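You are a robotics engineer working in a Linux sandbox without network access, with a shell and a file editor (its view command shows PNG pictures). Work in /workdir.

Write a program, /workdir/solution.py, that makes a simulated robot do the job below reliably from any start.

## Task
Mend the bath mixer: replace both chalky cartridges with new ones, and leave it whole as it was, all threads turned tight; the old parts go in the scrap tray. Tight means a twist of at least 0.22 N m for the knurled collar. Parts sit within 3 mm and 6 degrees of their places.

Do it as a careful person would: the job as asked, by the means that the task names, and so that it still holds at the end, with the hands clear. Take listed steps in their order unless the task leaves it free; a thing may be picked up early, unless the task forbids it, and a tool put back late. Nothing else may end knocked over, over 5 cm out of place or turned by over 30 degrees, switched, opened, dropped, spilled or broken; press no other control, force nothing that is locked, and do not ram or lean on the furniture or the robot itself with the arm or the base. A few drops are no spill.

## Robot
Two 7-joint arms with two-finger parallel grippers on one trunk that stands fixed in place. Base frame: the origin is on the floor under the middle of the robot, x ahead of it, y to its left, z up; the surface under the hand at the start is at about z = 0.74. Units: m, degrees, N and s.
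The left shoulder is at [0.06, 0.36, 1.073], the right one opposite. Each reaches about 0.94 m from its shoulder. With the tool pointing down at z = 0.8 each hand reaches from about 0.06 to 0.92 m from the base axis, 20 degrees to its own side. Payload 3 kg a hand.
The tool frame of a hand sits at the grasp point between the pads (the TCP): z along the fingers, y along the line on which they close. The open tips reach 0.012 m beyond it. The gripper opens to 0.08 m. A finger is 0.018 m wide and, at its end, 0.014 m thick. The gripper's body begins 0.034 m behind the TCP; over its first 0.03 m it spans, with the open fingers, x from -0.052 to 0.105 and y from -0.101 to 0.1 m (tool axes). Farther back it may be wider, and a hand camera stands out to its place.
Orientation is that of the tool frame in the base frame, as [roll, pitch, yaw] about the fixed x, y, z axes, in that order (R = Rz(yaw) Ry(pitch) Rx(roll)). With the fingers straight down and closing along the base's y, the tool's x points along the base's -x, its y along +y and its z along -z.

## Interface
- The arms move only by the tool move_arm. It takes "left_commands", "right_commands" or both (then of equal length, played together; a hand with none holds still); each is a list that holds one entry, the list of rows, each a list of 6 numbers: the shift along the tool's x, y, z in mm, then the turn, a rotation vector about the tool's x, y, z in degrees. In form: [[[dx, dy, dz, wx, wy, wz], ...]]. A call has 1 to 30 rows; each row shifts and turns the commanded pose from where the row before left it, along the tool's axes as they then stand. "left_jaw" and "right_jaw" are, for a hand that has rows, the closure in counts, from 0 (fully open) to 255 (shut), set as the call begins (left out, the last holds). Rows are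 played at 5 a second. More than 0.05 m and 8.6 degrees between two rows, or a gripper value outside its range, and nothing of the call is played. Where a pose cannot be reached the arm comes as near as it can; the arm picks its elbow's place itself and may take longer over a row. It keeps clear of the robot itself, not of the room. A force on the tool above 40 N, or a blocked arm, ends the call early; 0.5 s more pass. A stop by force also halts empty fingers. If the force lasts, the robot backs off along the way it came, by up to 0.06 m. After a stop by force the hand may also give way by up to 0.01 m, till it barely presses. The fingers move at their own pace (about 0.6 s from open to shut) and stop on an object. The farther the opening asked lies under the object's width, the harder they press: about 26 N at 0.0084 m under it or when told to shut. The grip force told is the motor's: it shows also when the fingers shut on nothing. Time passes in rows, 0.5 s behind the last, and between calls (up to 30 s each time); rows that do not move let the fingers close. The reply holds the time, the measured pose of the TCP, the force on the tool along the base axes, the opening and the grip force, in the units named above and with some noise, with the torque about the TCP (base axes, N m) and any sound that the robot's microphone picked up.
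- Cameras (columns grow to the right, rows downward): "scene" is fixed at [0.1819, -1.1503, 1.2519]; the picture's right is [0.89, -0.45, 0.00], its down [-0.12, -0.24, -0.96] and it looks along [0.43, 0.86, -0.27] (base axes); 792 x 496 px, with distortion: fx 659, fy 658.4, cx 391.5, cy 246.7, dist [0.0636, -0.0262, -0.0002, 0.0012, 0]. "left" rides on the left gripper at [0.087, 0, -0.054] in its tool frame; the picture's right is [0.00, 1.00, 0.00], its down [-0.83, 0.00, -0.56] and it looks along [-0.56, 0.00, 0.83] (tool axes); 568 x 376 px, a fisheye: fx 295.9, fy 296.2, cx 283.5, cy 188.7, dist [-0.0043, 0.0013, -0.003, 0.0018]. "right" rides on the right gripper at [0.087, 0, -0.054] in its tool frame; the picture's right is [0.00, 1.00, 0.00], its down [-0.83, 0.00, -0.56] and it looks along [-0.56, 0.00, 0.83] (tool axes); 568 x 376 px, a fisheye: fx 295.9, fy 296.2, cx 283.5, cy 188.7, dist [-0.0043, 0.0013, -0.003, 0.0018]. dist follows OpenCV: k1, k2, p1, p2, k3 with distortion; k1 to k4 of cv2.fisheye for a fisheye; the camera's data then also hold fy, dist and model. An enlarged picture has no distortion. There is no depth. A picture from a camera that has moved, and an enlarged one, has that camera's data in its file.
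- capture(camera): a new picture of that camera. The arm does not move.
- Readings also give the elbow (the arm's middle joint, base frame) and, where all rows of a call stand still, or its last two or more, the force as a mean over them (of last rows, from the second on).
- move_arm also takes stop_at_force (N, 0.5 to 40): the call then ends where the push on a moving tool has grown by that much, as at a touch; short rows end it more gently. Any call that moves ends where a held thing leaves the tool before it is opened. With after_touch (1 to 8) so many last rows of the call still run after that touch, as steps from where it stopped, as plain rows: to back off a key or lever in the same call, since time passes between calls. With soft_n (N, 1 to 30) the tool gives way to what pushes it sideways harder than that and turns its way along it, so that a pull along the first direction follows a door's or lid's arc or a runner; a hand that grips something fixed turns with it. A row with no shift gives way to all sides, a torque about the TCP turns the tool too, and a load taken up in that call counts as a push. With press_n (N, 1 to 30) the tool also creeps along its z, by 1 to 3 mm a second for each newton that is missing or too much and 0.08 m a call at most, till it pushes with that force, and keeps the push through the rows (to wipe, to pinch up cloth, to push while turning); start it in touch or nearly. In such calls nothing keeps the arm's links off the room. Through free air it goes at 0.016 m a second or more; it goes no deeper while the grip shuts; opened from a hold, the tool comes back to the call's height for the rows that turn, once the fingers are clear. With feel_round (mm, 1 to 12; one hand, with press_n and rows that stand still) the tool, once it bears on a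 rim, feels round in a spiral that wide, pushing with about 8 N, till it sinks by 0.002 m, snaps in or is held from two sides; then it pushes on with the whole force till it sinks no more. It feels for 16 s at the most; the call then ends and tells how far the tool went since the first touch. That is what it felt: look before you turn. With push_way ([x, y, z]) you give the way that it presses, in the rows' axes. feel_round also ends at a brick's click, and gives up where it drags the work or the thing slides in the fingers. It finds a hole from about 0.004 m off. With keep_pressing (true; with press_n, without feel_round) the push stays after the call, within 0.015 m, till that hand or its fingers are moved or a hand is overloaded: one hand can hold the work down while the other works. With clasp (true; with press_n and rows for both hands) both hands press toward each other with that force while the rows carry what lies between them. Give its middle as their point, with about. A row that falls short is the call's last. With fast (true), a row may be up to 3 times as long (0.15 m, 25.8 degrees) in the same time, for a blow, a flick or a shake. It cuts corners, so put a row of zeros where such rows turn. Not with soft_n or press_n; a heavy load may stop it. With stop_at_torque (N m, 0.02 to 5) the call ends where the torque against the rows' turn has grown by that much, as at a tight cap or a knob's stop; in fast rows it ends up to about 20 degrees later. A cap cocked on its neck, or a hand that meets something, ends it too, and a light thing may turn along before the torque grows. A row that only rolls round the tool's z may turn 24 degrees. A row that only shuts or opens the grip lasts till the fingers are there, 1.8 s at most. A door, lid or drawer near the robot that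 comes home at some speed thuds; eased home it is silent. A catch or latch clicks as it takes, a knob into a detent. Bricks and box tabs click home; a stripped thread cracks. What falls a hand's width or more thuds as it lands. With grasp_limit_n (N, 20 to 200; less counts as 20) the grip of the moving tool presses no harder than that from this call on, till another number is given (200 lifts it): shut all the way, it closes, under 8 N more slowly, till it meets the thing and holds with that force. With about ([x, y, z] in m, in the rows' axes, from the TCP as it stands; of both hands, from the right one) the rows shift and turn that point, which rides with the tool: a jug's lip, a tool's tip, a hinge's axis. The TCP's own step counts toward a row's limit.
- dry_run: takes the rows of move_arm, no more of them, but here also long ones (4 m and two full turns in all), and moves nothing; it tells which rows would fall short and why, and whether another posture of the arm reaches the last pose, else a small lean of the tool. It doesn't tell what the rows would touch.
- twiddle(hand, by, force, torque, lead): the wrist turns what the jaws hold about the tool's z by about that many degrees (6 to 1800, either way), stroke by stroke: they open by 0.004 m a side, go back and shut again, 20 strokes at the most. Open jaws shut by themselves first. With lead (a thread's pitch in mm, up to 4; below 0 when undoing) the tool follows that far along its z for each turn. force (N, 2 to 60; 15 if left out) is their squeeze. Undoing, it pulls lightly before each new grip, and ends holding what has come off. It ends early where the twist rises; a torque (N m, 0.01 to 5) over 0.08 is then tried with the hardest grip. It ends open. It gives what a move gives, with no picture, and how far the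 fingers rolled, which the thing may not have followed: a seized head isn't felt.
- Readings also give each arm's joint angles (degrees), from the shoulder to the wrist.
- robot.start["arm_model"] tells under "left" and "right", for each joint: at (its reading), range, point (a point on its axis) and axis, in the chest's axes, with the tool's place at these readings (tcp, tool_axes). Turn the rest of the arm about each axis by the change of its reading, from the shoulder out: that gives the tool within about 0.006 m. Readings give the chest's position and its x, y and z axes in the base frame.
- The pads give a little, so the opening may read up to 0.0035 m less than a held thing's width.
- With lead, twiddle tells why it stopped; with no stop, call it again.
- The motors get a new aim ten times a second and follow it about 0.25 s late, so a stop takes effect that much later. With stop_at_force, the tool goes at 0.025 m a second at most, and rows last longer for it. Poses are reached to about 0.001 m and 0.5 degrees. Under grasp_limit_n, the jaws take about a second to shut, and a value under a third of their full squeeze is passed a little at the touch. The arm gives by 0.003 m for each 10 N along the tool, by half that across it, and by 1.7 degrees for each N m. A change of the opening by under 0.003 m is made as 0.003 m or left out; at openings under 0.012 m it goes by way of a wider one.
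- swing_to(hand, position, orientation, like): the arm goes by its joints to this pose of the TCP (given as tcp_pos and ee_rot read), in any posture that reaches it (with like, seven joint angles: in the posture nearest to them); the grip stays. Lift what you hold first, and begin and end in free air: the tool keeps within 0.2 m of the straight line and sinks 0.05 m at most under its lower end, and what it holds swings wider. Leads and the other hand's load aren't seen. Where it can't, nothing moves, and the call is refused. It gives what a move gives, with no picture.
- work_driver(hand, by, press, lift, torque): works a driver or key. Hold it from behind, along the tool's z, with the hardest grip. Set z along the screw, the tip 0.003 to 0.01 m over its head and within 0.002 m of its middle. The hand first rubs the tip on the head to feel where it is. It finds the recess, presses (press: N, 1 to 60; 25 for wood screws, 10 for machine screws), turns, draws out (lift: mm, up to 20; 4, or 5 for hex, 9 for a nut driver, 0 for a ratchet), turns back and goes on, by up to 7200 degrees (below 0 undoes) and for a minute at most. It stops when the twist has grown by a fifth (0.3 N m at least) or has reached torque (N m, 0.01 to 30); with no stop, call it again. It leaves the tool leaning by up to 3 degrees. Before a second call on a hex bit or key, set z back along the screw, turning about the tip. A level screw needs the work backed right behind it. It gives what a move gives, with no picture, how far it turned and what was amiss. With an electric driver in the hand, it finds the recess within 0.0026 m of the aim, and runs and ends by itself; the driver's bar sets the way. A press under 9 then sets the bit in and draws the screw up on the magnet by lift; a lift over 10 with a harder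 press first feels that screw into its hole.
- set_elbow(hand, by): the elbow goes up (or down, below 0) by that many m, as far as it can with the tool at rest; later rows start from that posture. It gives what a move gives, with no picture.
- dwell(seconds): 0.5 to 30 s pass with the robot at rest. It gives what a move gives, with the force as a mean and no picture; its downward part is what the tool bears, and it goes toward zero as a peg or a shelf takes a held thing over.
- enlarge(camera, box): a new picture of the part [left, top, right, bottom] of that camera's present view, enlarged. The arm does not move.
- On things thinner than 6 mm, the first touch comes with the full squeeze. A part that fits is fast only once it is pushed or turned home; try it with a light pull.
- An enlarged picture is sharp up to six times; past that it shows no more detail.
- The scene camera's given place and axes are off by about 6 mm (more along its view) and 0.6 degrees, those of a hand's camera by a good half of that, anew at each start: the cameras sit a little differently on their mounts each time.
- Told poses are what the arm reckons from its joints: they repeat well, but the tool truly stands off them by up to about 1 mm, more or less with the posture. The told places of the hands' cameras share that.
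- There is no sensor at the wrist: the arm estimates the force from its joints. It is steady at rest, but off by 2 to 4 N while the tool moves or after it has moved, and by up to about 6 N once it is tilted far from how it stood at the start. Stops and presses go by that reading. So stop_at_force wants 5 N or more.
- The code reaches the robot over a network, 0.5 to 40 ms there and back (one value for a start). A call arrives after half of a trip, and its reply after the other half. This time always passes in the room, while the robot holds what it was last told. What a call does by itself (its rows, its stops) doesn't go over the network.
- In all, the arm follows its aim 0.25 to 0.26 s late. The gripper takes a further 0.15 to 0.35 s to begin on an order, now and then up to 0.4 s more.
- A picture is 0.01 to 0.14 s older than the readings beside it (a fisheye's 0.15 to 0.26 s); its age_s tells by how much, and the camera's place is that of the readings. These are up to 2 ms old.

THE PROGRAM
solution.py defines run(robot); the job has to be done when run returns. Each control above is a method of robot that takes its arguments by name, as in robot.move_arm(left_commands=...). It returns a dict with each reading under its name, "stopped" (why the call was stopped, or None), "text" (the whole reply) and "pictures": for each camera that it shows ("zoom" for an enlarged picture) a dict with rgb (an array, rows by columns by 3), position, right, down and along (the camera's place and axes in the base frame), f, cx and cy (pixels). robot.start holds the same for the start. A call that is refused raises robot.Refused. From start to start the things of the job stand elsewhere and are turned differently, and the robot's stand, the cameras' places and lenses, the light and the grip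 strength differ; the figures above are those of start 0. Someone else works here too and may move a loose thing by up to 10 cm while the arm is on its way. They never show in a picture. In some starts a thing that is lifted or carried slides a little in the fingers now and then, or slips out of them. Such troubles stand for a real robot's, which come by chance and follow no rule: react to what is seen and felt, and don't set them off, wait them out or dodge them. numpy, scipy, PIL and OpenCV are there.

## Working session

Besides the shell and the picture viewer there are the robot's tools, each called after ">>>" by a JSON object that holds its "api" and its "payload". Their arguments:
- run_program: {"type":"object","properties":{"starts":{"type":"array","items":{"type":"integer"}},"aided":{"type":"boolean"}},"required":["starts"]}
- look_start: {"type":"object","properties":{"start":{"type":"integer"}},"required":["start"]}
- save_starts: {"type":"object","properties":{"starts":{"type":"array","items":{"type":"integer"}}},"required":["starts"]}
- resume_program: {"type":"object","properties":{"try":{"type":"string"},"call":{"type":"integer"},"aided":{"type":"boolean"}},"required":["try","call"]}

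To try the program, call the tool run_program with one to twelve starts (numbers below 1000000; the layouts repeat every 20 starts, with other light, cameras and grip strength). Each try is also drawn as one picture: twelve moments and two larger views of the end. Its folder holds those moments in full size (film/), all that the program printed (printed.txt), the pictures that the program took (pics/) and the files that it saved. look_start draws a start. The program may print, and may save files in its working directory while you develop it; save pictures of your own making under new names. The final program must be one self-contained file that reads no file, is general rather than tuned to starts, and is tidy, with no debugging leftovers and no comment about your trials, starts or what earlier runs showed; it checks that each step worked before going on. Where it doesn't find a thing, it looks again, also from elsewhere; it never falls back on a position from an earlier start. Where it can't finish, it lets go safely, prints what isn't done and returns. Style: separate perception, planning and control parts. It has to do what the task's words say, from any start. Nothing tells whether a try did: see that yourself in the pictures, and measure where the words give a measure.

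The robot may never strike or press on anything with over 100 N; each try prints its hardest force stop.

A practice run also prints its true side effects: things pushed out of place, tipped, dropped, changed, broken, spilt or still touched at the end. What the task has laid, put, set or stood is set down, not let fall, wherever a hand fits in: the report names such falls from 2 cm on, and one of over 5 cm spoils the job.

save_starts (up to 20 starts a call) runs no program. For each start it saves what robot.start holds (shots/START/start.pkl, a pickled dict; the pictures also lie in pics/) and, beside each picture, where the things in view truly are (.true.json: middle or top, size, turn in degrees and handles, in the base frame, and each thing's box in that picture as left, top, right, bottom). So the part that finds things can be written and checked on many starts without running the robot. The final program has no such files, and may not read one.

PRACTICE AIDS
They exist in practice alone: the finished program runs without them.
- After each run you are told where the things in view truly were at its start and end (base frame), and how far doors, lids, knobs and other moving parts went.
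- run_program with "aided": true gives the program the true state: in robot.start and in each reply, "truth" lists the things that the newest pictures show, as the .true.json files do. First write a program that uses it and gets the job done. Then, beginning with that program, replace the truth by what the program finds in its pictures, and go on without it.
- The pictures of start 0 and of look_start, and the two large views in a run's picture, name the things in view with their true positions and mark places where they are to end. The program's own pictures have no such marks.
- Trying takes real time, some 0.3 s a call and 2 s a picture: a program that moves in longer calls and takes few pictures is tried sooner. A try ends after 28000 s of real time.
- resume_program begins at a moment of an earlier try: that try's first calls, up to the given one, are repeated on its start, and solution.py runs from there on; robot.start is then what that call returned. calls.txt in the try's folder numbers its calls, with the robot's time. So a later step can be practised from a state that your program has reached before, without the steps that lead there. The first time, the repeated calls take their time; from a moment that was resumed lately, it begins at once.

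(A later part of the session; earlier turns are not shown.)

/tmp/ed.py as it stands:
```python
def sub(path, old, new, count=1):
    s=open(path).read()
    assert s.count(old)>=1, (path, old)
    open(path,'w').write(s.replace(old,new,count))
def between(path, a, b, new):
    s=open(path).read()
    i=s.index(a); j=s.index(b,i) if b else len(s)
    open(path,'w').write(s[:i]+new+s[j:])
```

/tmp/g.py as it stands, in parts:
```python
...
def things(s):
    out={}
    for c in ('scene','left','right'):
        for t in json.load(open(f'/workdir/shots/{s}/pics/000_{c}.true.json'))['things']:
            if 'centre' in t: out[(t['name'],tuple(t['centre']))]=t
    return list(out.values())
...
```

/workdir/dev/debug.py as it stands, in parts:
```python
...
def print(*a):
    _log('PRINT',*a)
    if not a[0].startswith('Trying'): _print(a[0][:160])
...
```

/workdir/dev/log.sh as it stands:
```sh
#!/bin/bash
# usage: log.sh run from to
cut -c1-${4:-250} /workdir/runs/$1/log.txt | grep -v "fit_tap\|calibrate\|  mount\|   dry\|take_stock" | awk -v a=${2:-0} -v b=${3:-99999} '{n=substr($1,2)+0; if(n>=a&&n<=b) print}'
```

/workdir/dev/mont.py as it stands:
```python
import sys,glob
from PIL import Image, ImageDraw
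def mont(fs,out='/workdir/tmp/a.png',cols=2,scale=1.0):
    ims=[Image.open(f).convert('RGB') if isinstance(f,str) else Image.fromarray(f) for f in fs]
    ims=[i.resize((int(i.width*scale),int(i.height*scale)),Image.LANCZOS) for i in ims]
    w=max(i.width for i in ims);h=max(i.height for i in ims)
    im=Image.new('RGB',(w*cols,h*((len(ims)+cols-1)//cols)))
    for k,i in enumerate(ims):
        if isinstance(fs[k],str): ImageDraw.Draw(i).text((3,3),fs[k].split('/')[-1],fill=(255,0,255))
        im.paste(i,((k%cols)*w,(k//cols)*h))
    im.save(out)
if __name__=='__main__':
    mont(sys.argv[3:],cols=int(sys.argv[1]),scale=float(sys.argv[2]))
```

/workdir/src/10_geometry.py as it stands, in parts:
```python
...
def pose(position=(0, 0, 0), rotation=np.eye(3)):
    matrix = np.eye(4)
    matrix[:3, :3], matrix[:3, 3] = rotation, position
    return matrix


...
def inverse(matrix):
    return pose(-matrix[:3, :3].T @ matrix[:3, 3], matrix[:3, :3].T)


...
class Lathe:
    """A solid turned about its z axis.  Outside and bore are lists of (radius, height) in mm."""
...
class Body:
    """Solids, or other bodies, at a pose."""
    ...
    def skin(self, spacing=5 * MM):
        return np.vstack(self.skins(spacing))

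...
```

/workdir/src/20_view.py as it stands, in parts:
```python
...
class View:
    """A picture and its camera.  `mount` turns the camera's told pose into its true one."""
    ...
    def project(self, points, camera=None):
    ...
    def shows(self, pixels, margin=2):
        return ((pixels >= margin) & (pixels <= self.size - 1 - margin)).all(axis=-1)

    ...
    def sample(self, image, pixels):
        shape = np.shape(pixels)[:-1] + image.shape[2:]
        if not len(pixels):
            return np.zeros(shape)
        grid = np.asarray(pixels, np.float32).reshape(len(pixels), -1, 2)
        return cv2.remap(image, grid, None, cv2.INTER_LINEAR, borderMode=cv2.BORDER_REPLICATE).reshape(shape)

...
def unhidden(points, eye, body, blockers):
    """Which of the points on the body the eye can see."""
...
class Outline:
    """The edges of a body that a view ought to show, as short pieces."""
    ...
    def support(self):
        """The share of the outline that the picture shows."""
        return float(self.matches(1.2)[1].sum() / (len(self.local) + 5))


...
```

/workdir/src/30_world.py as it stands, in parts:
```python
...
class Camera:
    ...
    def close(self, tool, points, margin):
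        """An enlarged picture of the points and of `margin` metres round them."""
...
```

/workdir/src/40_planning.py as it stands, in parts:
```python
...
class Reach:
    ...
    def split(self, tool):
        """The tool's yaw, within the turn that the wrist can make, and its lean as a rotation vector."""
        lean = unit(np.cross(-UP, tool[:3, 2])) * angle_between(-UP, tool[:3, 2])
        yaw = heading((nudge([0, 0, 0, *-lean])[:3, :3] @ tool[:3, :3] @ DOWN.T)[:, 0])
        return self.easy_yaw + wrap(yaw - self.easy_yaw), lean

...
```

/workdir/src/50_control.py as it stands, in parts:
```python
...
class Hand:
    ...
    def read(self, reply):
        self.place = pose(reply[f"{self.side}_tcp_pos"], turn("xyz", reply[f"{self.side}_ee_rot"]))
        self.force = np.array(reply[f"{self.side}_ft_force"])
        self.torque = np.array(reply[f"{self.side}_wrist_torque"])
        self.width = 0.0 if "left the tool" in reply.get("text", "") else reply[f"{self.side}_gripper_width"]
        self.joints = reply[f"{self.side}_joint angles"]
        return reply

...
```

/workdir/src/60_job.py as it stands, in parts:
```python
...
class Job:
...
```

```bash
cd /workdir && dev/log.sh 029_start14 376 420 220 | grep -v "lost \[\]\|recognise.*sup 0.[0-3]"; echo; dev/log.sh 029_start16 380 425 200 | grep -v "lost \[\]\|recognise.*sup 0.[0-3]"
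```

```text
[377 t806] release ['left', 'new cartridge', 'cold tap']
[381 t811]   fit117 check_on_tap new cartridge sup 0.76 [0.6807 0.0467 0.8   ] tilt 0.2 yaw -15 moved [-0.1  0.3  0.1] err [0.6 1.6 0. ] 0.7s
[381 t811] plan ['new cartridge']
[382 t811]    -> left [0.5742 0.3664 0.7825] yaw 0 lean 0 0.0425 0.042 None
[382 t811] pick ['new cartridge']
[388 t823]   fit118 check new cartridge sup 0.80 [0.5703 0.371  0.7399] tilt 0.2 yaw 0 moved [-3.9  4.6 -0.1] err [ 1.2  1.1 -0.1] 0.7s
[390 t829]    move_arm left {'stop_at_force': 9} p [0.5706, 0.3712, 0.7818] [179.7, 0.3, -179.6] F [1.1, -1.7, 3.2] T [0.23, -0.02, -0.15] w 0.042 g 0.3  []
[395 t834]   fit119 check_grip new cartridge sup 0.20 [0.5728 0.3719 0.7639] tilt 0.6 yaw 0 moved [3.4 0.9 3.6] err  0.5s
[395 t834]   fit120 check_grip new cartridge sup 0.20 [0.5954 0.3712 0.742 ] tilt 30.0 yaw 0 moved [  4.5   0.  -23.8] err [ 9.4 -0.  -3.3] 1.1s
[395 t834] lay_down ['left', 'new cartridge']
[400 t844]    move_arm left {'stop_at_force': 6} p [0.5419, 0.1993, 0.8021] [-180.0, 0.4, 165.6] F [-0.8, -1.8, 2.8] T [0.15, -0.06, -0.11] w 0.0073 g 30.0 STOP ['stopped in row 14 (left hand): force']
[401 t845] release ['left', 'new cartridge']
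[405 t850]   fit121 check new cartridge sup 0.16 [0.5326 0.2012 0.76  ] tilt 0.1 yaw -15 moved [-8.6  1.4 -0.2] err  0.7s
[405 t850] PRINT Trying again, as the new cartridge is not where it was put.
[405 t850] find_again ['new cartridge']
[411 t855]   fit122 recognise new cartridge sup 0.72 [0.5433 0.1994 0.7398] tilt 0.2 yaw 0 moved [-0.3  0.7 -0.2] err [ 1.2  0.5 -0.2] 0.6s
[411 t855] plan ['new cartridge']
[412 t855]    -> left [0.5433 0.1994 0.7825] yaw -15 lean 0 0.0425 0.042 None
[412 t855] pick ['new cartridge']
[417 t862]   fit123 check new cartridge sup 0.76 [0.5425 0.1997 0.7395] tilt 0.2 yaw 0 moved [-0.9  0.2 -0.5] err [ 0.4  0.7 -0.5] 0.7s
[419 t867]    move_arm left {'stop_at_force': 9} p [0.5422, 0.2001, 0.7828] [-179.9, -0.3, 165.1] F [-0.5, -0.3, 1.8] T [0.03, -0.1, -0.07] w 0.042 g 0.1  []

[382 t794] release ['left', 'new cartridge', 'hot tap']
[386 t798]   fit118 check_on_tap new cartridge sup 0.79 [ 0.6801 -0.004   0.8011] tilt 0.5 yaw 0 moved [ 0.1  0.3 -0.1] err [0.2 0.7 1.1] 0.7s
[386 t798] plan ['new cartridge']
[387 t798]    -> left [0.5804 0.0607 0.7825] yaw 0 lean 6 0.0425 0.042 None
[387 t798] pick ['new cartridge']
[393 t808]   fit119 check new cartridge sup 0.79 [0.5811 0.0599 0.7403] tilt 0.1 yaw 0 moved [ 0.7 -0.8  0.3] err [0.1 0.9 0.3] 0.7s
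[393 t808] PRINT Trying again, as the new cartridge has gone.
[393 t808] find_again ['new cartridge']
[399 t814]   fit120 recognise new cartridge sup 0.72 [0.5817 0.0596 0.7401] tilt 0.1 yaw -0 moved [-0.3  1.   0.1] err [0.7 0.6 0.1] 0.6s
[399 t814] plan ['new cartridge']
[400 t814]    -> left [0.5817 0.0596 0.7825] yaw -30 lean 6 0.0425 0.042 None
[400 t814] pick ['new cartridge']
[405 t820]   fit121 check new cartridge sup 0.74 [0.5816 0.06   0.7404] tilt 0.0 yaw -0 moved [-0.1  0.5  0.4] err [0.6 1.  0.4] 0.7s
[405 t820] PRINT Trying again, as the new cartridge has gone.
[405 t820] find_again ['new cartridge']
[411 t826]   fit122 recognise new cartridge sup 0.71 [0.5817 0.0597 0.7405] tilt 0.1 yaw -0 moved [-0.6  0.7  0.5] err [0.7 0.7 0.5] 0.7s
[411 t826] plan ['new cartridge']
[412 t826]    -> left [0.5817 0.0597 0.7825] yaw 30 lean 6 0.0425 0.042 None
[412 t826] pick ['new cartridge']
[417 t833]   fit123 check new cartridge sup 0.79 [0.5822 0.0603 0.7397] tilt 0.1 yaw 0 moved [ 0.5  0.7 -0.3] err [ 1.1  1.3 -0.3] 0.7s
[419 t838]    move_arm left {'stop_at_force': 9} p [0.5826, 0.0595, 0.7819] [-179.9, 6.0, -149.6] F [0.2, -0.1, 0.4] T [0.04, 0.07, 0.32] w 0.042 g 0.0  []
[423 t843]   fit124 check_grip new cartridge sup 0.76 [0.5817 0.0608 0.7614] tilt 0.8 yaw 1 moved [-0.5 -0.1  0.9] err [-0.6  1.   1.4] 0.6s
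[424 t843] fit_on ['left', 'new cartridge', 'cold tap']
```

```bash
cd /workdir && dev/log.sh 029_start4 266 2030 190 | grep -v "   lost \|recognise.*sup 0.[0-3]\|recognise.*sup 0.4[0-4]" | head -120
```

```text
[266 t640]    -> right [ 0.7304 -0.0046  0.8434] yaw 0 lean 0 0.0425 0.042 None
[266 t640] pick ['old cold cartridge']
[270 t649]   fit84 check_on_tap old cold cartridge sup 0.73 [ 0.7301 -0.005   0.8017] tilt 0.4 yaw 0 moved [-0.  -0.   0.3] err [-0.1  0.   1.7] 0.7s
[272 t656]    move_arm right {'stop_at_force': 9} p [0.7303, -0.0048, 0.8442] [179.6, -0.2, 179.7] F [-0.3, 0.3, 0.4] T [0.03, 0.0, 0.27] w 0.0422 g 0.0  []
[274 t660]    move_arm right {} p [0.7306, -0.0048, 0.8805] [179.6, -0.2, 179.7] F [0.4, -1.4, 0.2] T [0.12, 0.1, 0.02] w 0.0 g 33.7 STOP ['stopped in row 9 (right hand): the held thing left
[274 t660] PRINT Trying again, as the old cold cartridge slipped out.
[274 t660] find_again ['old cold cartridge']
[282 t668]   fit86 check_on_tap old cold cartridge sup 0.14 [ 0.7306 -0.0045  0.805 ] tilt 0.3 yaw 0 moved [ 0.   0.1 -5.3] err  0.7s
[282 t668]   fit87 check_on_tap old cold cartridge sup 0.29 [0.7249 0.0017 0.8074] tilt 6.7 yaw 0 moved [-5.6  9.6 -3.1] err  2.0s
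[286 t675]   fit89 check_on_tap old cold cartridge sup 0.21 [ 0.7303 -0.005   0.8059] tilt 0.6 yaw 0 moved [-0.1 -0.2 -4.8] err  0.7s
[286 t675]   fit90 check_on_tap old cold cartridge sup 0.31 [ 0.7257 -0.0039  0.8112] tilt 15.2 yaw 0 moved [-13.6   1.   -0.7] err  1.9s
[295 t686]   fit91 recognise new cartridge sup 0.74 [0.7964 0.1424 0.7395] tilt 0.1 yaw 0 moved [-4.2 -7.  -0.5] err [ 1.4  1.5 -0.5] 0.4s
[296 t686]   fit94 recognise old cold cartridge sup 0.69 [0.7523 0.0111 0.7693] tilt 116.0 yaw -111 moved [ -8.3 -16.    2. ] err  5.1s
[296 t686] plan ['old cold cartridge']
[296 t686] PRINT Trying again, as no hand finds a way to move the old cold cartridge.
[296 t686] find_again ['old cold cartridge']
[338 t822]   fit119 recognise new cartridge sup 0.70 [0.7951 0.1426 0.7408] tilt 0.1 yaw 0 moved [ -8.9 -14.4   0.8] err [0.1 1.6 0.8] 0.3s
[389 t942]   fit141 recognise scrap tray sup 0.53 [ 0.7352 -0.211   0.7413] tilt 1.1 yaw 105 moved [ -2.  -24.1   1.3] err [0.2 5.3 1.8] 1.1s
[429 t1021]   fit160 recognise scrap tray sup 0.84 [ 0.7382 -0.2199  0.7394] tilt 0.3 yaw 105 moved [-0.7 -7.7 -0.6] err  0.5s
[447 t1073]   fit175 recognise new cartridge sup 0.70 [0.7954 0.1426 0.7405] tilt 0.1 yaw 0 moved [-10.5 -16.9   0.5] err [0.4 1.7 0.5] 0.3s
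[488 t1196]   fit194 recognise new cartridge sup 0.65 [0.7961 0.1428 0.7399] tilt 0.0 yaw 0 moved [ -7.8 -12.6  -0.1] err [ 1.1  1.8 -0.1] 0.2s
[517 t1254]   fit210 recognise new cartridge sup 0.74 [0.7957 0.1418 0.7388] tilt 0.2 yaw 0 moved [ 2.1  9.8 -1.2] err [ 0.7  0.9 -1.2] 0.4s
[518 t1254]   fit213 recognise old cold cartridge sup 0.58 [0.7364 0.002  0.8005] tilt 159.0 yaw -144 moved [-21.8   6.6   0.4] err  5.8s
[542 t1312]   fit223 recognise old cold cartridge sup 0.48 [0.7214 0.1349 0.76  ] tilt 0.0 yaw -0 moved [22.9  3.7 -0. ] err  0.3s
[542 t1312]   fit224 recognise old cold cartridge sup 0.50 [0.7166 0.118  0.7736] tilt 90.3 yaw -84 moved [14.7 18.5  0.1] err  1.5s
[542 t1312]   fit225 recognise old cold cartridge sup 0.50 [0.7092 0.1216 0.7676] tilt 111.7 yaw -72 moved [ 1.5 18.5  0.3] err  2.5s
[551 t1334]   fit234 recognise cold collar sup 0.51 [ 0.4618 -0.1424  0.7396] tilt 0.1 yaw 0 moved [18.2 23.  -0.4] err [ 0.8 -2.4 -0.9] 0.3s
[551 t1334]   fit235 recognise cold collar sup 0.46 [ 0.4645 -0.1395  0.7593] tilt 178.1 yaw 180 moved [20.9 25.8  0.3] err [ 3.3  0.3 -0.2] 0.6s
[578 t1406]   fit240 recognise new cartridge sup 0.69 [0.7956 0.1428 0.7408] tilt 0.1 yaw 0 moved [ -6.3 -10.3   0.8] err [0.6 1.9 0.8] 0.3s
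[589 t1438]    move_arm left {} p [0.7954, 0.052, 0.9824] [179.8, 0.1, -179.9] F [1.7, -0.4, -0.7] T [-0.04, 0.09, -0.11] w 0.08 g 0.0  ['left hand out of reach, approached as far as the arm
[604 t1473]   fit254 recognise new cartridge sup 0.74 [0.7963 0.1427 0.7403] tilt 0.1 yaw 0 moved [-6.3 -6.8  0.3] err [1.3 1.7 0.3] 0.4s
[637 t1566]   fit278 recognise old cold cartridge sup 0.52 [ 0.7339 -0.0042  0.8003] tilt 156.6 yaw -144 moved [-21.2  22.6   0.3] err  5.2s
[638 t1566] plan ['old cold cartridge']
[638 t1566] PRINT Trying again, as no hand finds a way to move the old cold cartridge.
[638 t1566] find_again ['old cold cartridge']
[646 t1609]   fit283 check_on_tap old cold cartridge sup 0.19 [ 0.7308 -0.0046  0.8006] tilt 0.8 yaw 0 moved [ 0.1  0.3 -9.9] err  0.6s
[646 t1609]   fit284 check_on_tap old cold cartridge sup 0.26 [0.7243 0.0018 0.8088] tilt 6.5 yaw 0 moved [-6.4 10.  -1.8] err  1.7s
[650 t1615]   fit286 check_on_tap old cold cartridge sup 0.20 [ 0.7304 -0.005   0.8065] tilt 0.5 yaw 0 moved [-0.2 -0.1 -4.2] err  0.6s
[650 t1615]   fit287 check_on_tap old cold cartridge sup 0.36 [ 0.7254 -0.0045  0.8152] tilt 16.6 yaw 0 moved [-14.    0.4   3.2] err  1.7s
[662 t1637]   fit288 recognise new cartridge sup 0.70 [0.795  0.141  0.7391] tilt 0.1 yaw 0 moved [-0.7  4.  -0.9] err [-0.   0.  -0.9] 0.4s
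[718 t1776]   fit315 recognise old cold cartridge sup 0.62 [ 0.7369 -0.0094  0.801 ] tilt 158.2 yaw -156 moved [-18.8  21.9   0.9] err  5.8s
[718 t1776] plan ['old cold cartridge']
[718 t1776] PRINT Trying again, as no hand finds a way to move the old cold cartridge.
[718 t1776] find_again ['old cold cartridge']
[726 t1802]   fit317 check_on_tap old cold cartridge sup 0.14 [ 0.7307 -0.0045  0.8048] tilt 0.1 yaw 0 moved [ 0.1  0.1 -5.4] err  0.7s
[726 t1802]   fit318 check_on_tap old cold cartridge sup 0.31 [ 0.7291 -0.0002  0.8085] tilt 14.0 yaw 1 moved [-7.7 10.6 -2.9] err  1.8s
[730 t1809]   fit320 check_on_tap old cold cartridge sup 0.19 [ 0.7305 -0.0049  0.8065] tilt 0.9 yaw 0 moved [-0.1 -0.1 -4. ] err  0.6s
[730 t1809]   fit321 check_on_tap old cold cartridge sup 0.35 [ 0.7255 -0.0044  0.8147] tilt 16.6 yaw 0 moved [-13.9   0.4   3.1] err  1.8s
[739 t1820]   fit322 recognise new cartridge sup 0.73 [0.7958 0.1415 0.7393] tilt 0.1 yaw 0 moved [-3.3 -6.8 -0.7] err [ 0.8  0.6 -0.7] 0.5s
[777 t1924]   fit343 recognise old cold cartridge sup 0.53 [0.7393 0.0146 0.7795] tilt 105.7 yaw 96 moved [-18.8  21.1  -0.2] err  3.1s
[777 t1924]   fit344 recognise old cold cartridge sup 0.45 [0.7389 0.0105 0.7672] tilt 111.7 yaw 108 moved [-13.3  19.7  -0.1] err  4.9s
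[865 t2143]   fit384 recognise old cold cartridge sup 0.69 [0.7411 0.0027 0.8007] tilt 157.3 yaw -144 moved [-16.  -15.8   0.6] err  4.4s
[865 t2143] plan ['old cold cartridge']
[865 t2143] PRINT Trying again, as no hand finds a way to move the old cold cartridge.
[865 t2143] find_again ['old cold cartridge']
[873 t2167]   fit386 check_on_tap old cold cartridge sup 0.11 [ 0.7307 -0.0048  0.8063] tilt 0.3 yaw 0 moved [ 0.1  0.  -4.2] err  0.7s
[873 t2167]   fit387 check_on_tap old cold cartridge sup 0.30 [ 0.7295 -0.0009  0.8077] tilt 14.7 yaw 1 moved [-7.3 10.1 -4.1] err  1.8s
[877 t2173]   fit389 check_on_tap old cold cartridge sup 0.20 [ 0.7308 -0.0046  0.8053] tilt 0.0 yaw 0 moved [-0.   0.1 -5.2] err  0.6s
[877 t2173]   fit390 check_on_tap old cold cartridge sup 0.29 [ 0.7259 -0.0039  0.8137] tilt 16.1 yaw 0 moved [-13.7   0.8   2. ] err  1.8s
[889 t2196]   fit391 recognise new cartridge sup 0.70 [0.7954 0.1409 0.7389] tilt 0.1 yaw 0 moved [-1.1  0.8 -1.1] err [ 0.4 -0.  -1.1] 0.5s
[934 t2318]    move_arm right {'right_jaw': 0} p [0.277, 0.3178, 0.9123] [-179.8, -0.1, -100.7] F [-1.4, 0.2, 1.1] T [0.02, -0.14, 0.08] w 0.0796 g 0.2  ['right hand out of reach, approached
[987 t2436]   fit433 recognise scrap tray sup 0.76 [ 0.7372 -0.2171  0.7388] tilt 0.5 yaw 106 moved [  2.3 -23.5  -1.2] err [ 2.2 -1.2 -0.7] 1.1s
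[1038 t2570]   fit459 recognise old cold cartridge sup 0.59 [ 0.7203 -0.0048  0.7875] tilt 134.0 yaw 180 moved [-15.2 -22.2   0.2] err  5.4s
[1074 t2680]   fit477 recognise new cartridge sup 0.72 [0.7956 0.1425 0.7402] tilt 0.1 yaw 0 moved [ -6.5 -11.3   0.2] err [0.6 1.6 0.2] 0.4s
[1148 t2889]   fit524 recognise scrap tray sup 0.84 [ 0.7379 -0.2198  0.7392] tilt 0.3 yaw 105 moved [-0.3 -6.9 -0.8] err  0.6s
[1161 t2913]   fit532 recognise new cartridge sup 0.71 [0.7955 0.1419 0.7393] tilt 0.2 yaw 0 moved [-1.9 -6.4 -0.7] err [ 0.5  1.  -0.7] 0.5s
[1170 t2940]   fit541 recognise cold collar sup 0.51 [ 0.4613 -0.143   0.7397] tilt 0.1 yaw 0 moved [16.2 21.4 -0.3] err [ 0.3 -3.  -0.8] 0.3s
[1178 t2952]   fit545 recognise new cartridge sup 0.65 [0.7959 0.1431 0.7398] tilt 0.0 yaw 0 moved [ -8.4 -13.2  -0.2] err [ 0.9  2.1 -0.2] 0.3s
[1206 t3003]   fit553 recognise new cartridge sup 0.76 [0.7967 0.1427 0.7397] tilt 0.1 yaw 0 moved [-6.3 -6.  -0.3] err [ 1.7  1.8 -0.3] 0.4s
[1222 t3049]   fit564 recognise scrap tray sup 0.78 [ 0.737  -0.2214  0.7359] tilt 0.5 yaw 106 moved [-0.1 -9.6 -4.1] err  1.2s
[1224 t3049]   fit567 recognise cold collar sup 0.56 [ 0.4617 -0.1422  0.7393] tilt 0.1 yaw -0 moved [ 8.5  9.6 -0.7] err [ 0.7 -2.2 -1.2] 0.3s
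[1245 t3100] PRINT Taking stock, as the old cold cartridge is nowhere to be seen.
[1245 t3100] find_again ['old cold cartridge']
[1253 t3121]   fit580 check_on_tap old cold cartridge sup 0.16 [ 0.7309 -0.0042  0.8003] tilt 0.5 yaw 0 moved [  0.3   0.5 -10.1] err  0.7s
[1253 t3121]   fit581 check_on_tap old cold cartridge sup 0.27 [0.7259 0.0008 0.8043] tilt 5.9 yaw 0 moved [-4.7  8.8 -6.2] err  1.9s
[1257 t3128]   fit583 check_on_tap old cold cartridge sup 0.20 [ 0.7303 -0.0048  0.8054] tilt 0.4 yaw 0 moved [-0.  -0.1 -5.2] err  0.7s
[1257 t3128]   fit584 check_on_tap old cold cartridge sup 0.27 [ 0.7261 -0.0046  0.8124] tilt 16.1 yaw 0 moved [-13.1   0.2   0.6] err  1.9s
[1269 t3150]   fit585 recognise new cartridge sup 0.70 [0.7949 0.1405 0.739 ] tilt 0.1 yaw 0 moved [-1.5 -0.3 -1. ] err [-0.1 -0.4 -1. ] 0.5s
[1270 t3150]   fit588 recognise old cold cartridge sup 0.45 [0.7529 0.0091 0.7995] tilt 164.6 yaw -47 moved [-18.7   4.   -0.6] err  7.3s
[1295 t3235]   fit603 recognise scrap tray sup 0.75 [ 0.7369 -0.2183  0.7387] tilt 0.5 yaw 106 moved [  2.1 -24.7  -1.3] err [ 1.8 -2.4 -0.8] 1.1s
[1311 t3273]   fit613 recognise new cartridge sup 0.74 [0.7957 0.1427 0.7401] tilt 0.1 yaw 0 moved [-7.  -9.4  0.1] err [0.7 1.8 0.1] 0.4s
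[1354 t3401]   fit649 recognise old cold cartridge sup 0.46 [ 0.7403 -0.0073  0.8   ] tilt 158.0 yaw 144 moved [-15.   17.3  -0.1] err  5.6s
[1401 t3533]   fit672 recognise scrap tray sup 0.45 [ 0.7424 -0.2161  0.7395] tilt 0.5 yaw 105 moved [-21.7 -13.4  -0.5] err [ 7.5 -0.2 -0. ] 1.1s
[1403 t3533]   fit677 recognise old cold cartridge sup 0.45 [ 0.7056 -0.1075  0.7607] tilt 105.9 yaw 94 moved [-15.4  10.9   0.9] err  3.0s
[1413 t3579]   fit684 recognise new cartridge sup 0.65 [0.7966 0.1437 0.7404] tilt 0.1 yaw -0 moved [-1.3 -0.5  0.4] err [1.5 2.7 0.4] 0.3s
[1437 t3632]   fit702 recognise cold collar sup 0.48 [ 0.464  -0.1394  0.7404] tilt 0.1 yaw 0 moved [20.5 24.5  0.4] err [ 3.   0.6 -0.1] 0.2s
[1437 t3632]   fit703 recognise cold collar sup 0.45 [ 0.4648 -0.1386  0.7594] tilt 178.0 yaw 180 moved [21.3 25.2  0.4] err [ 3.5  1.1 -0.1] 0.5s
[1465 t3718]   fit714 recognise scrap tray sup 0.83 [ 0.7378 -0.22    0.7395] tilt 0.2 yaw 105 moved [ 0.3 -7.4 -0.5] err  0.5s
[1493 t3792]   fit739 recognise new cartridge sup 0.64 [0.7968 0.1437 0.7396] tilt 0.0 yaw 0 moved [ -7.8 -12.1  -0.4] err [ 1.8  2.7 -0.4] 0.2s
[1511 t3822]   fit752 recognise old cold cartridge sup 0.47 [0.7399 0.0131 0.7733] tilt 90.9 yaw -35 moved [ 16.2 -10.1  -0.2] err  1.7s
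[1562 t3956]   fit773 recognise new cartridge sup 0.76 [0.7967 0.1425 0.7396] tilt 0.1 yaw 0 moved [-6.8 -6.5 -0.4] err [ 1.6  1.6 -0.4] 0.4s
[1592 t4048]   fit790 recognise old cold cartridge sup 0.61 [0.7235 0.0202 0.7678] tilt 111.9 yaw -133 moved [-13.8 -12.3   0.5] err  5.3s
[1592 t4048] plan ['old cold cartridge']
[1592 t4048] PRINT Trying again, as no hand finds a way to move the old cold cartridge.
[1592 t4048] find_again ['old cold cartridge']
[1599 t4072]   fit792 check_on_tap old cold cartridge sup 0.15 [ 0.7307 -0.0041  0.8007] tilt 0.3 yaw 0 moved [  0.2   0.5 -10.1] err  0.7s
[1599 t4072]   fit793 check_on_tap old cold cartridge sup 0.27 [0.7257 0.001  0.8046] tilt 5.7 yaw 0 moved [-4.8  8.9 -6.3] err  1.9s
[1603 t4079]   fit795 check_on_tap old cold cartridge sup 0.21 [ 0.7303 -0.0048  0.8062] tilt 0.1 yaw 0 moved [ 0.   0.  -4.6] err  0.6s
[1603 t4079]   fit796 check_on_tap old cold cartridge sup 0.27 [ 0.7258 -0.0043  0.8129] tilt 16.1 yaw 0 moved [-13.3   0.5   0.9] err  1.9s
[1619 t4123]   fit800 recognise new cartridge sup 0.71 [0.7954 0.1424 0.741 ] tilt 0.0 yaw 0 moved [ -8.6 -13.8   1. ] err [0.4 1.4 1. ] 0.3s
[1637 t4168]   fit813 recognise new cartridge sup 0.67 [0.7949 0.1405 0.7392] tilt 0.1 yaw 0 moved [-2.9 -3.4 -0.8] err [-0.1 -0.4 -0.8] 0.5s
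[1683 t4319]   fit846 recognise scrap tray sup 0.55 [ 0.7328 -0.1802  0.7421] tilt 0.1 yaw 105 moved [4.4 3.7 2.1] err  1.0s
[1706 t4377]   fit859 recognise new cartridge sup 0.69 [0.7953 0.1426 0.7406] tilt 0.1 yaw 0 moved [-10.1 -16.3   0.6] err [0.3 1.6 0.6] 0.3s
[1773 t4559]   fit899 recognise new cartridge sup 0.73 [0.7956 0.141  0.7389] tilt 0.2 yaw 0 moved [ 0.8  4.9 -1.1] err [ 0.5  0.1 -1.1] 0.5s
[1774 t4559]   fit902 recognise old cold cartridge sup 0.58 [0.7308 0.0216 0.7673] tilt 111.9 yaw 145 moved [-13.4   5.7   0. ] err  5.8s
[1787 t4598]   fit910 recognise old cold cartridge sup 0.48 [0.7301 0.1218 0.7735] tilt 90.0 yaw 119 moved [17.1 22.6 -0. ] err  1.9s
[1787 t4598]   fit911 recognise old cold cartridge sup 0.48 [0.7207 0.1274 0.7861] tilt 136.8 yaw -73 moved [16.7 22.  -1.3] err  3.0s
[1813 t4651]   fit925 recognise cold collar sup 0.49 [ 0.4618 -0.1421  0.7397] tilt 0.1 yaw 0 moved [18.3 21.5 -0.3] err [ 0.8 -2.1 -0.8] 0.2s
[1874 t4829]   fit950 recognise new cartridge sup 0.73 [0.7962 0.1429 0.7403] tilt 0.1 yaw 0 moved [-6.1 -6.5  0.3] err [1.2 1.9 0.3] 0.4s
[1913 t4940]   fit970 recognise new cartridge sup 0.70 [0.7955 0.1417 0.7403] tilt 0.0 yaw -0 moved [-1.3  2.4  0.3] err [0.5 0.7 0.3] 0.6s
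[1915 t4940]   fit975 recognise old cold cartridge sup 0.61 [ 0.8489 -0.0214  0.7497] tilt 80.2 yaw 179 moved [ -2.4 -16.8   0.1] err [0.4 0.3 0.1] 3.7s
[1915 t4940] plan ['old cold cartridge']
[1918 t4963]    -> right [ 0.8291 -0.0671  0.7816] yaw 0 lean 24 None 0.08 [ 0.0078 -0.0443  0.    ]
[1918 t4963] drag ['old cold cartridge']
[1923 t4976]   fit977 recognise old cold cartridge sup 0.67 [ 0.8471 -0.0218  0.7508] tilt 79.8 yaw 179 moved [-3.7  0.5  1.2] err [-1.3 -0.4  1.4] 3.2s
[1925 t4983]   fit978 check old cold cartridge sup 0.68 [ 0.8471 -0.0212  0.7497] tilt 80.1 yaw 179 moved [-0.   0.6  0.4] err [-1.4  0.2  0.3] 1.2s
[1927 t4988]    move_arm right {'stop_at_force': 9} p [0.8279, -0.0667, 0.7867] [-179.8, 24.1, -179.4] F [-3.2, -1.2, -1.1] T [0.07, -0.52, 0.23] w 0.0796 g 0.1  []
[1934 t4998] find_again ['old cold cartridge']
[1940 t5004]   fit979 recognise new cartridge sup 0.78 [0.7963 0.1426 0.7401] tilt 0.1 yaw 0 moved [-6.5 -7.5  0.1] err [1.3 1.7 0.1] 0.5s
[1941 t5004]   fit981 recognise old cold cartridge sup 0.48 [ 0.854  -0.0232  0.7539] tilt 88.7 yaw 170 moved [14.3  5.5  0.4] err [ 1.4  0.8 -0.4] 4.2s
```

```bash
cd /workdir && python3 dev/mont.py 4 0.7 runs/029_start14/fit119.jpg runs/029_start14/fit120.jpg runs/029_start16/fit119.jpg runs/029_start16/fit121.jpg runs/029_start4/fit094.jpg runs/029_start4/fit384.jpg runs/029_start4/fit975.jpg runs/029_start4/fit978.jpg; sed -n '1,3p' runs/029_start4/calls.txt; grep -n "^29[0-6]\b" runs/029_start4/calls.txt | cut -c1-160; ls runs/029_start4/pics | sed -n '200,215p' | tr '\n' ' '
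```

```text
1 0.9 s move_arm
2 3.3 s move_arm
3 3.3 s dry_run
290:290 682.1 s capture
291:291 682.4 s dry_run
292:292 685.0 s move_arm
293:293 685.9 s move_arm
294:294 685.9 s capture
295:295 686.0 s enlarge
296:296 686.6 s enlarge
1188_zoom.png 1194_right.json 1194_right.png 1199_right.json 1199_right.png 1204_right.json 1204_right.png 1209_right.json 1209_right.png 1210_zoom.json 1210_zoom.png 1216_left.json 1216_left.png 1217_zoom.json 1217_zoom.png 1218_zoom.json 
```

View /workdir/tmp/a.png

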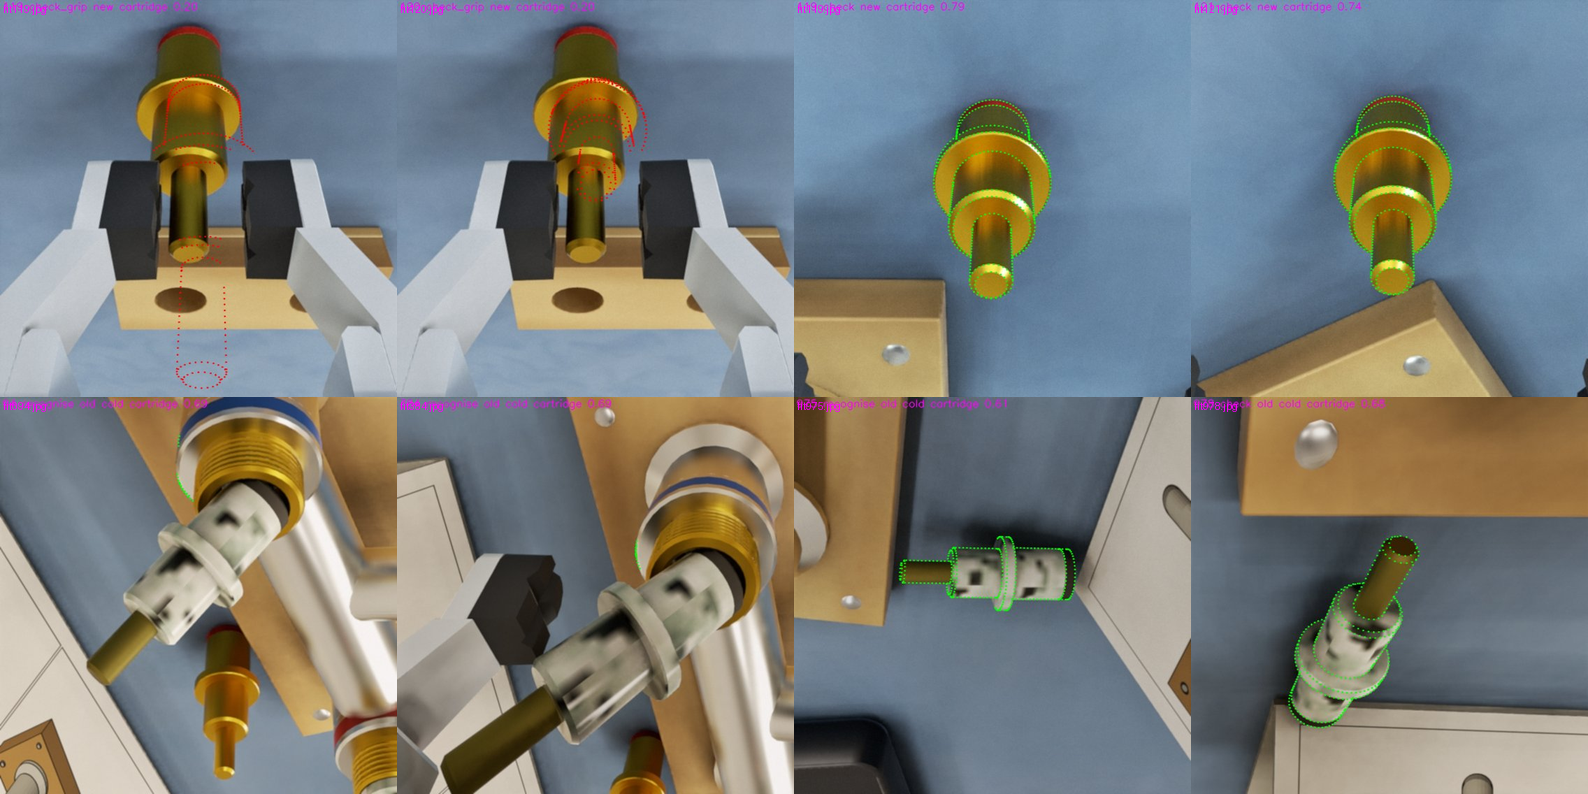

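```bash
cd /workdir && cat > dev/off.py <<'E'
"""offline replay helpers: job=load(run,call) gives a job restored from the nearest earlier state; pictures come from pics/."""
import json,pickle,glob,runpy,os,numpy as np,cv2,types,sys
src=''.join(open(f).read() for f in sorted(glob.glob('/workdir/src/*.py')))
S=types.ModuleType('S'); sys.modules['S']=S; exec(compile(src,'S','exec'),S.__dict__)
np.set_printoptions(precision=4,suppress=True,linewidth=170)
def pic(run,call):
    f=[f for f in glob.glob(f'/workdir/runs/{run}/pics/*.json') if int(os.path.basename(f).split('_')[0])==call and 'true' not in f and 'scene' not in f][0]
    d=json.load(open(f)); d['rgb']=cv2.imread(f[:-4]+'png')[...,::-1].copy(); return d
class R:
    class Refused(Exception): pass
def load(run,call):
    fs=[f for f in sorted(glob.glob(f'/workdir/runs/{run}/state*.pkl')) if int(f[-8:-4])<=call]
    d=pickle.load(open(fs[-1],'rb')); r=R(); r.start=d['start']; job=S.Job(r); w=job.world
    for h,(m,t) in zip(job.hands,d['cams']): h.camera.mount,h.camera.table_tone=m,t
    get=lambda i: None if i is None else job.hands[i=='right'] if isinstance(i,str) else w.things[i]
    for t,(l,lost,rs,i) in zip(w.things,d['things']): t.local,t.lost,t.rested,t.holder=l,lost,rs,get(i)
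    for t,(a,b,i) in zip(w.taps,d['taps']): t.handle_turn,t.tight,t.new=a,b,get(i)
    w.mixer,w.leaflet=d['mixer'],d['leaflet']
    return job
def stage(job,side,run,call,wide=None,width=0.08):
    """puts the hand where it was for that zoom picture (needs the wide picture's call for the pose), and makes close() return it"""
    h=job.hands[side=='right']; v=S.View(pic(run,call),h.camera.mount)
    cam=S.View(pic(run,wide)).told if wide else None
    if cam is not None: h.place=cam@S.inverse(h.camera.in_tool)
    else: h.place=S.pose([0,0,3])
    h.width=width; h.camera.close=lambda *a: v
    return h,v
def draw(view,body,blockers,name):
    im=view.rgb.copy(); o=S.Outline(view,body,blockers,spacing=5)
    for u in o.pixels: cv2.circle(im,(int(round(u[0]*16)),int(round(u[1]*16))),10,(0,255,0),-1,cv2.LINE_AA,4)
    cv2.imwrite(name,im[...,::-1])
E
cat > /tmp/t2.py <<'E'
import sys; sys.path.insert(0,'/workdir/dev')
from off import *
import re
# colour statistics of cartridge fits over all logged runs
rows=[]
for run in sorted(os.listdir('/workdir/runs')):
    if not run.startswith(('029','026')): continue
    for l in open(f'/workdir/runs/{run}/log.txt'):
        m=re.match(r'\[(\d+) t\d+\]\s+fit\d+ (check|recognise|check_on_tap) (new cartridge|old \w+ cartridge) sup (\S+) \[(.*?)\] tilt (\S+) .*err \[',l)
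        if m and float(m[4])>0.6 and float(m[6])<2:
            rows.append((run,int(m[1]),m[2],m[3][:3],np.array(m[5].split(),float)))
print(len(rows))
flank=(S.Lathe([(9.6,6),(9.6,22)]),S.Lathe([(9.2,30),(9.2,44)])); flat=(S.Lathe([(12.5,28.1),(10,28.1)]),S.Lathe([(7.5,46.1),(5,46.1)]))
out={}
for run,call,who,name,p in rows:
    try: job=load(run,max(call,95))
    except Exception as e: continue
    d=pic(run,call); best=None
    for h in job.hands:
        v=S.View(d,h.camera.mount); s=S.Outline(v,S.Body(S.CARTRIDGE,S.pose(p))).support()
        if best is None or s>best[0]: best=(s,v)
    s,v=best
    if s<0.45: continue
    r=[]
    for marks in (flank[1:] if who=='check_on_tap' else flank,flat):
        k=S.Body(marks,S.pose(p)).skin(0.003); k=k[v.shows(v.project(k))]; k=k[S.unhidden(k,v.eye,S.Body(S.CARTRIDGE,S.pose(p)),[])]
        t=v.sample(v.tones,v.project(k)); r+=[np.median(t[:,1]),np.median(t[:,0]-t[:,1]),len(k)]
    out.setdefault(name,[]).append(r)
    if name=='new' and r[0]>-0.85: print(run,call,np.round(r,2))
for n,r in out.items(): print(n,len(r)); print(np.percentile(r,[0,5,50,95,100],axis=0).round(2))
E
python3 /tmp/t2.py
```

```text
169Traceback (most recent call last):
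  File "/tmp/t2.py", line 18, in <module>
    d=pic(run,call); best=None
  File "/workdir/dev/off.py", line 7, in pic
    f=[f for f in glob.glob(f'/workdir/runs/{run}/pics/*.json') if int(os.path.basename(f).split('_')[0])==call and 'true' not in f and 'scene' not in f][0]
      ~~~~~~~~~~~~~~~~~~~~~~~~~~~~~~~~~~~~~~~~~~~~~~~~~~~~~~~~~~~~~~~~~~~~~~~~~~~~~~~~~~~~~~~~~~~~~~~~~~~~~~~~~~~~~~~~~~~~~~~~~~~~~~~~~~~~~~~~~~~~~~~~~~~^^^
IndexError: list index out of range
```

```bash
cd /workdir && ls runs/029_start16/pics | sort -n | awk 'NR%2==0' | sed -n '1,16p;150,165p' | tr '\n' ' '; sed -n '1,14p' runs/029_start16/calls.txt; head -c 600 runs/029_start16/pics/$(ls runs/029_start16/pics | grep zoom.json | head -1); head -8 runs/029_start16/log.txt | cut -c1-100
```

```text
000_left.png 000_right.png 000_scene.png 007_left.png 008_zoom.png 009_zoom.png 010_zoom.png 011_zoom.png 012_zoom.png 021_zoom.png 026_zoom.png 031_zoom.png 032_zoom.png 037_zoom.png 038_zoom.png 043_zoom.png 773_zoom.png 777_zoom.png 781_zoom.png 786_zoom.png 790_zoom.png 798_zoom.png 806_zoom.png 811_right.png 813_zoom.png 819_zoom.png 825_zoom.png 827_zoom.png 851_zoom.png 856_right.png 858_zoom.png 865_zoom.png 1 0.9 s move_arm
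2 3.3 s move_arm
3 3.3 s dry_run
4 5.0 s move_arm
5 5.9 s move_arm
6 5.9 s capture
7 6.0 s enlarge
8 7.7 s enlarge
9 8.3 s enlarge
10 9.5 s enlarge
11 10.0 s enlarge
12 11.4 s move_arm
13 14.3 s move_arm
14 14.3 s dry_run
{"position": [0.4707, 0.1199, 1.1371], "right": [-0.0015, 1.0, -0.0002], "down": [0.8267, 0.0014, 0.5627], "along": [0.5627, 0.0007, -0.8267], "f": 598.8, "cx": 638.1, "cy": 378.9, "age_s": 0.238}[5 t6] take_stock ['left']
[7 t6]   fit1 find_mixer  sup 0.62 [ 0.6786 -0.0787  0.7396] tilt 0.1 yaw -0 moved [ 3.2 -0.5 -0.4] 
[7 t6]   fit2 find_leaflet  sup 0.83 [ 0.8652 -0.069   0.7401] tilt 0.1 yaw 3 moved [-2.7 -3.6  0.1]
[8 t6]   fit3 recognise scrap tray sup 0.76 [ 0.6208 -0.356   0.738 ] tilt 0.5 yaw 67 moved [ 1.4 -3
[9 t6]   fit4 recognise spares block sup 0.81 [0.6901 0.192  0.7383] tilt 0.9 yaw 90 moved [ 0.6  2.
[10 t6]   fit5 recognise new cartridge sup 0.68 [0.5804 0.0607 0.7392] tilt 0.2 yaw 0 moved [ 0.1  1
[11 t6]   fit6 recognise new cartridge sup 0.69 [0.5959 0.3176 0.7395] tilt 0.2 yaw -0 moved [-0.1 -
[11 t6]    lost [] strays [] leaflet True
```

```bash
cd /workdir && python3 - <<'E'
import sys; sys.path.insert(0,'/tmp')
from ed import *
between('/workdir/dev/off.py','def pic(','class R:','''import functools
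@functools.cache
def _index(run):
    calls=[int(l.split()[0]) for l in open(f'/workdir/runs/{run}/calls.txt') if l.split()[-1] in('capture','enlarge')]
    fs=sorted((f for f in glob.glob(f'/workdir/runs/{run}/pics/*.json') if 'true' not in f and not os.path.basename(f).startswith('000')),key=lambda f:int(os.path.basename(f).split('_')[0]))
    assert len(fs)==len(calls),(len(fs),len(calls))
    return dict(zip(calls,fs))
def pic(run,call):
    f=_index(run)[call]; d=json.load(open(f)); d['rgb']=cv2.imread(f[:-4]+'png')[...,::-1].copy(); return d
''')
E
python3 /tmp/t2.py
```

```text
169
026_start13 315 [ -0.8    0.91 101.    -1.53   1.75  51.  ]
026_start13 945 [ -0.75   0.83 101.    -1.48   1.7   51.  ]
026_start13 972 [ -0.79   0.86 101.    -1.49   1.7   51.  ]
026_start13 1013 [ -0.81   0.84 101.    -1.49   1.69  51.  ]
026_start13 1064 [ -0.8    0.87 101.    -1.48   1.68  51.  ]
026_start18 317 [-0.78  0.98 94.   -1.6   1.91 51.  ]
026_start18 322 [ -0.82   0.98 101.    -1.56   1.87  51.  ]
029_start14 338 [ -0.82   0.95 100.    -1.7    1.97  51.  ]
029_start14 388 [-0.76  0.84 98.   -1.63  1.9  51.  ]
029_start14 417 [ -0.82   0.92 101.    -1.66   1.94  51.  ]
029_start16 342 [ -0.77   0.81 101.    -1.56   1.8   51.  ]
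029_start16 393 [-0.71  0.82 92.   -1.61  1.85 51.  ]
029_start16 405 [ -0.66   0.71 101.    -1.66   1.93  50.  ]
029_start16 417 [ -0.85   0.88 109.    -1.59   1.85  50.  ]
029_start2 328 [-0.67  0.89 94.   -0.48  0.55 52.  ]
029_start5 349 [-0.85  1.03 93.   -1.83  2.17 51.  ]
old 49
[[ -0.17  -0.03  60.    -0.18   0.01  49.  ]
 [ -0.16  -0.02  62.    -0.17   0.01  50.  ]
 [ -0.08   0.09  88.    -0.09   0.11  51.  ]
 [ -0.02   0.19 105.6   -0.06   0.23  51.  ]
 [ -0.01   0.22 113.    -0.05   0.24  53.  ]]
new 91
[[ -1.48   0.71  62.    -1.96   0.55  48.  ]
 [ -1.4    0.84  62.    -1.87   1.64  50.  ]
 [ -1.19   1.45 101.    -1.64   1.92  51.  ]
 [ -0.77   1.71 130.    -1.37   2.21  53.  ]
 [ -0.66   1.81 138.    -0.48   2.3   57.  ]]
```

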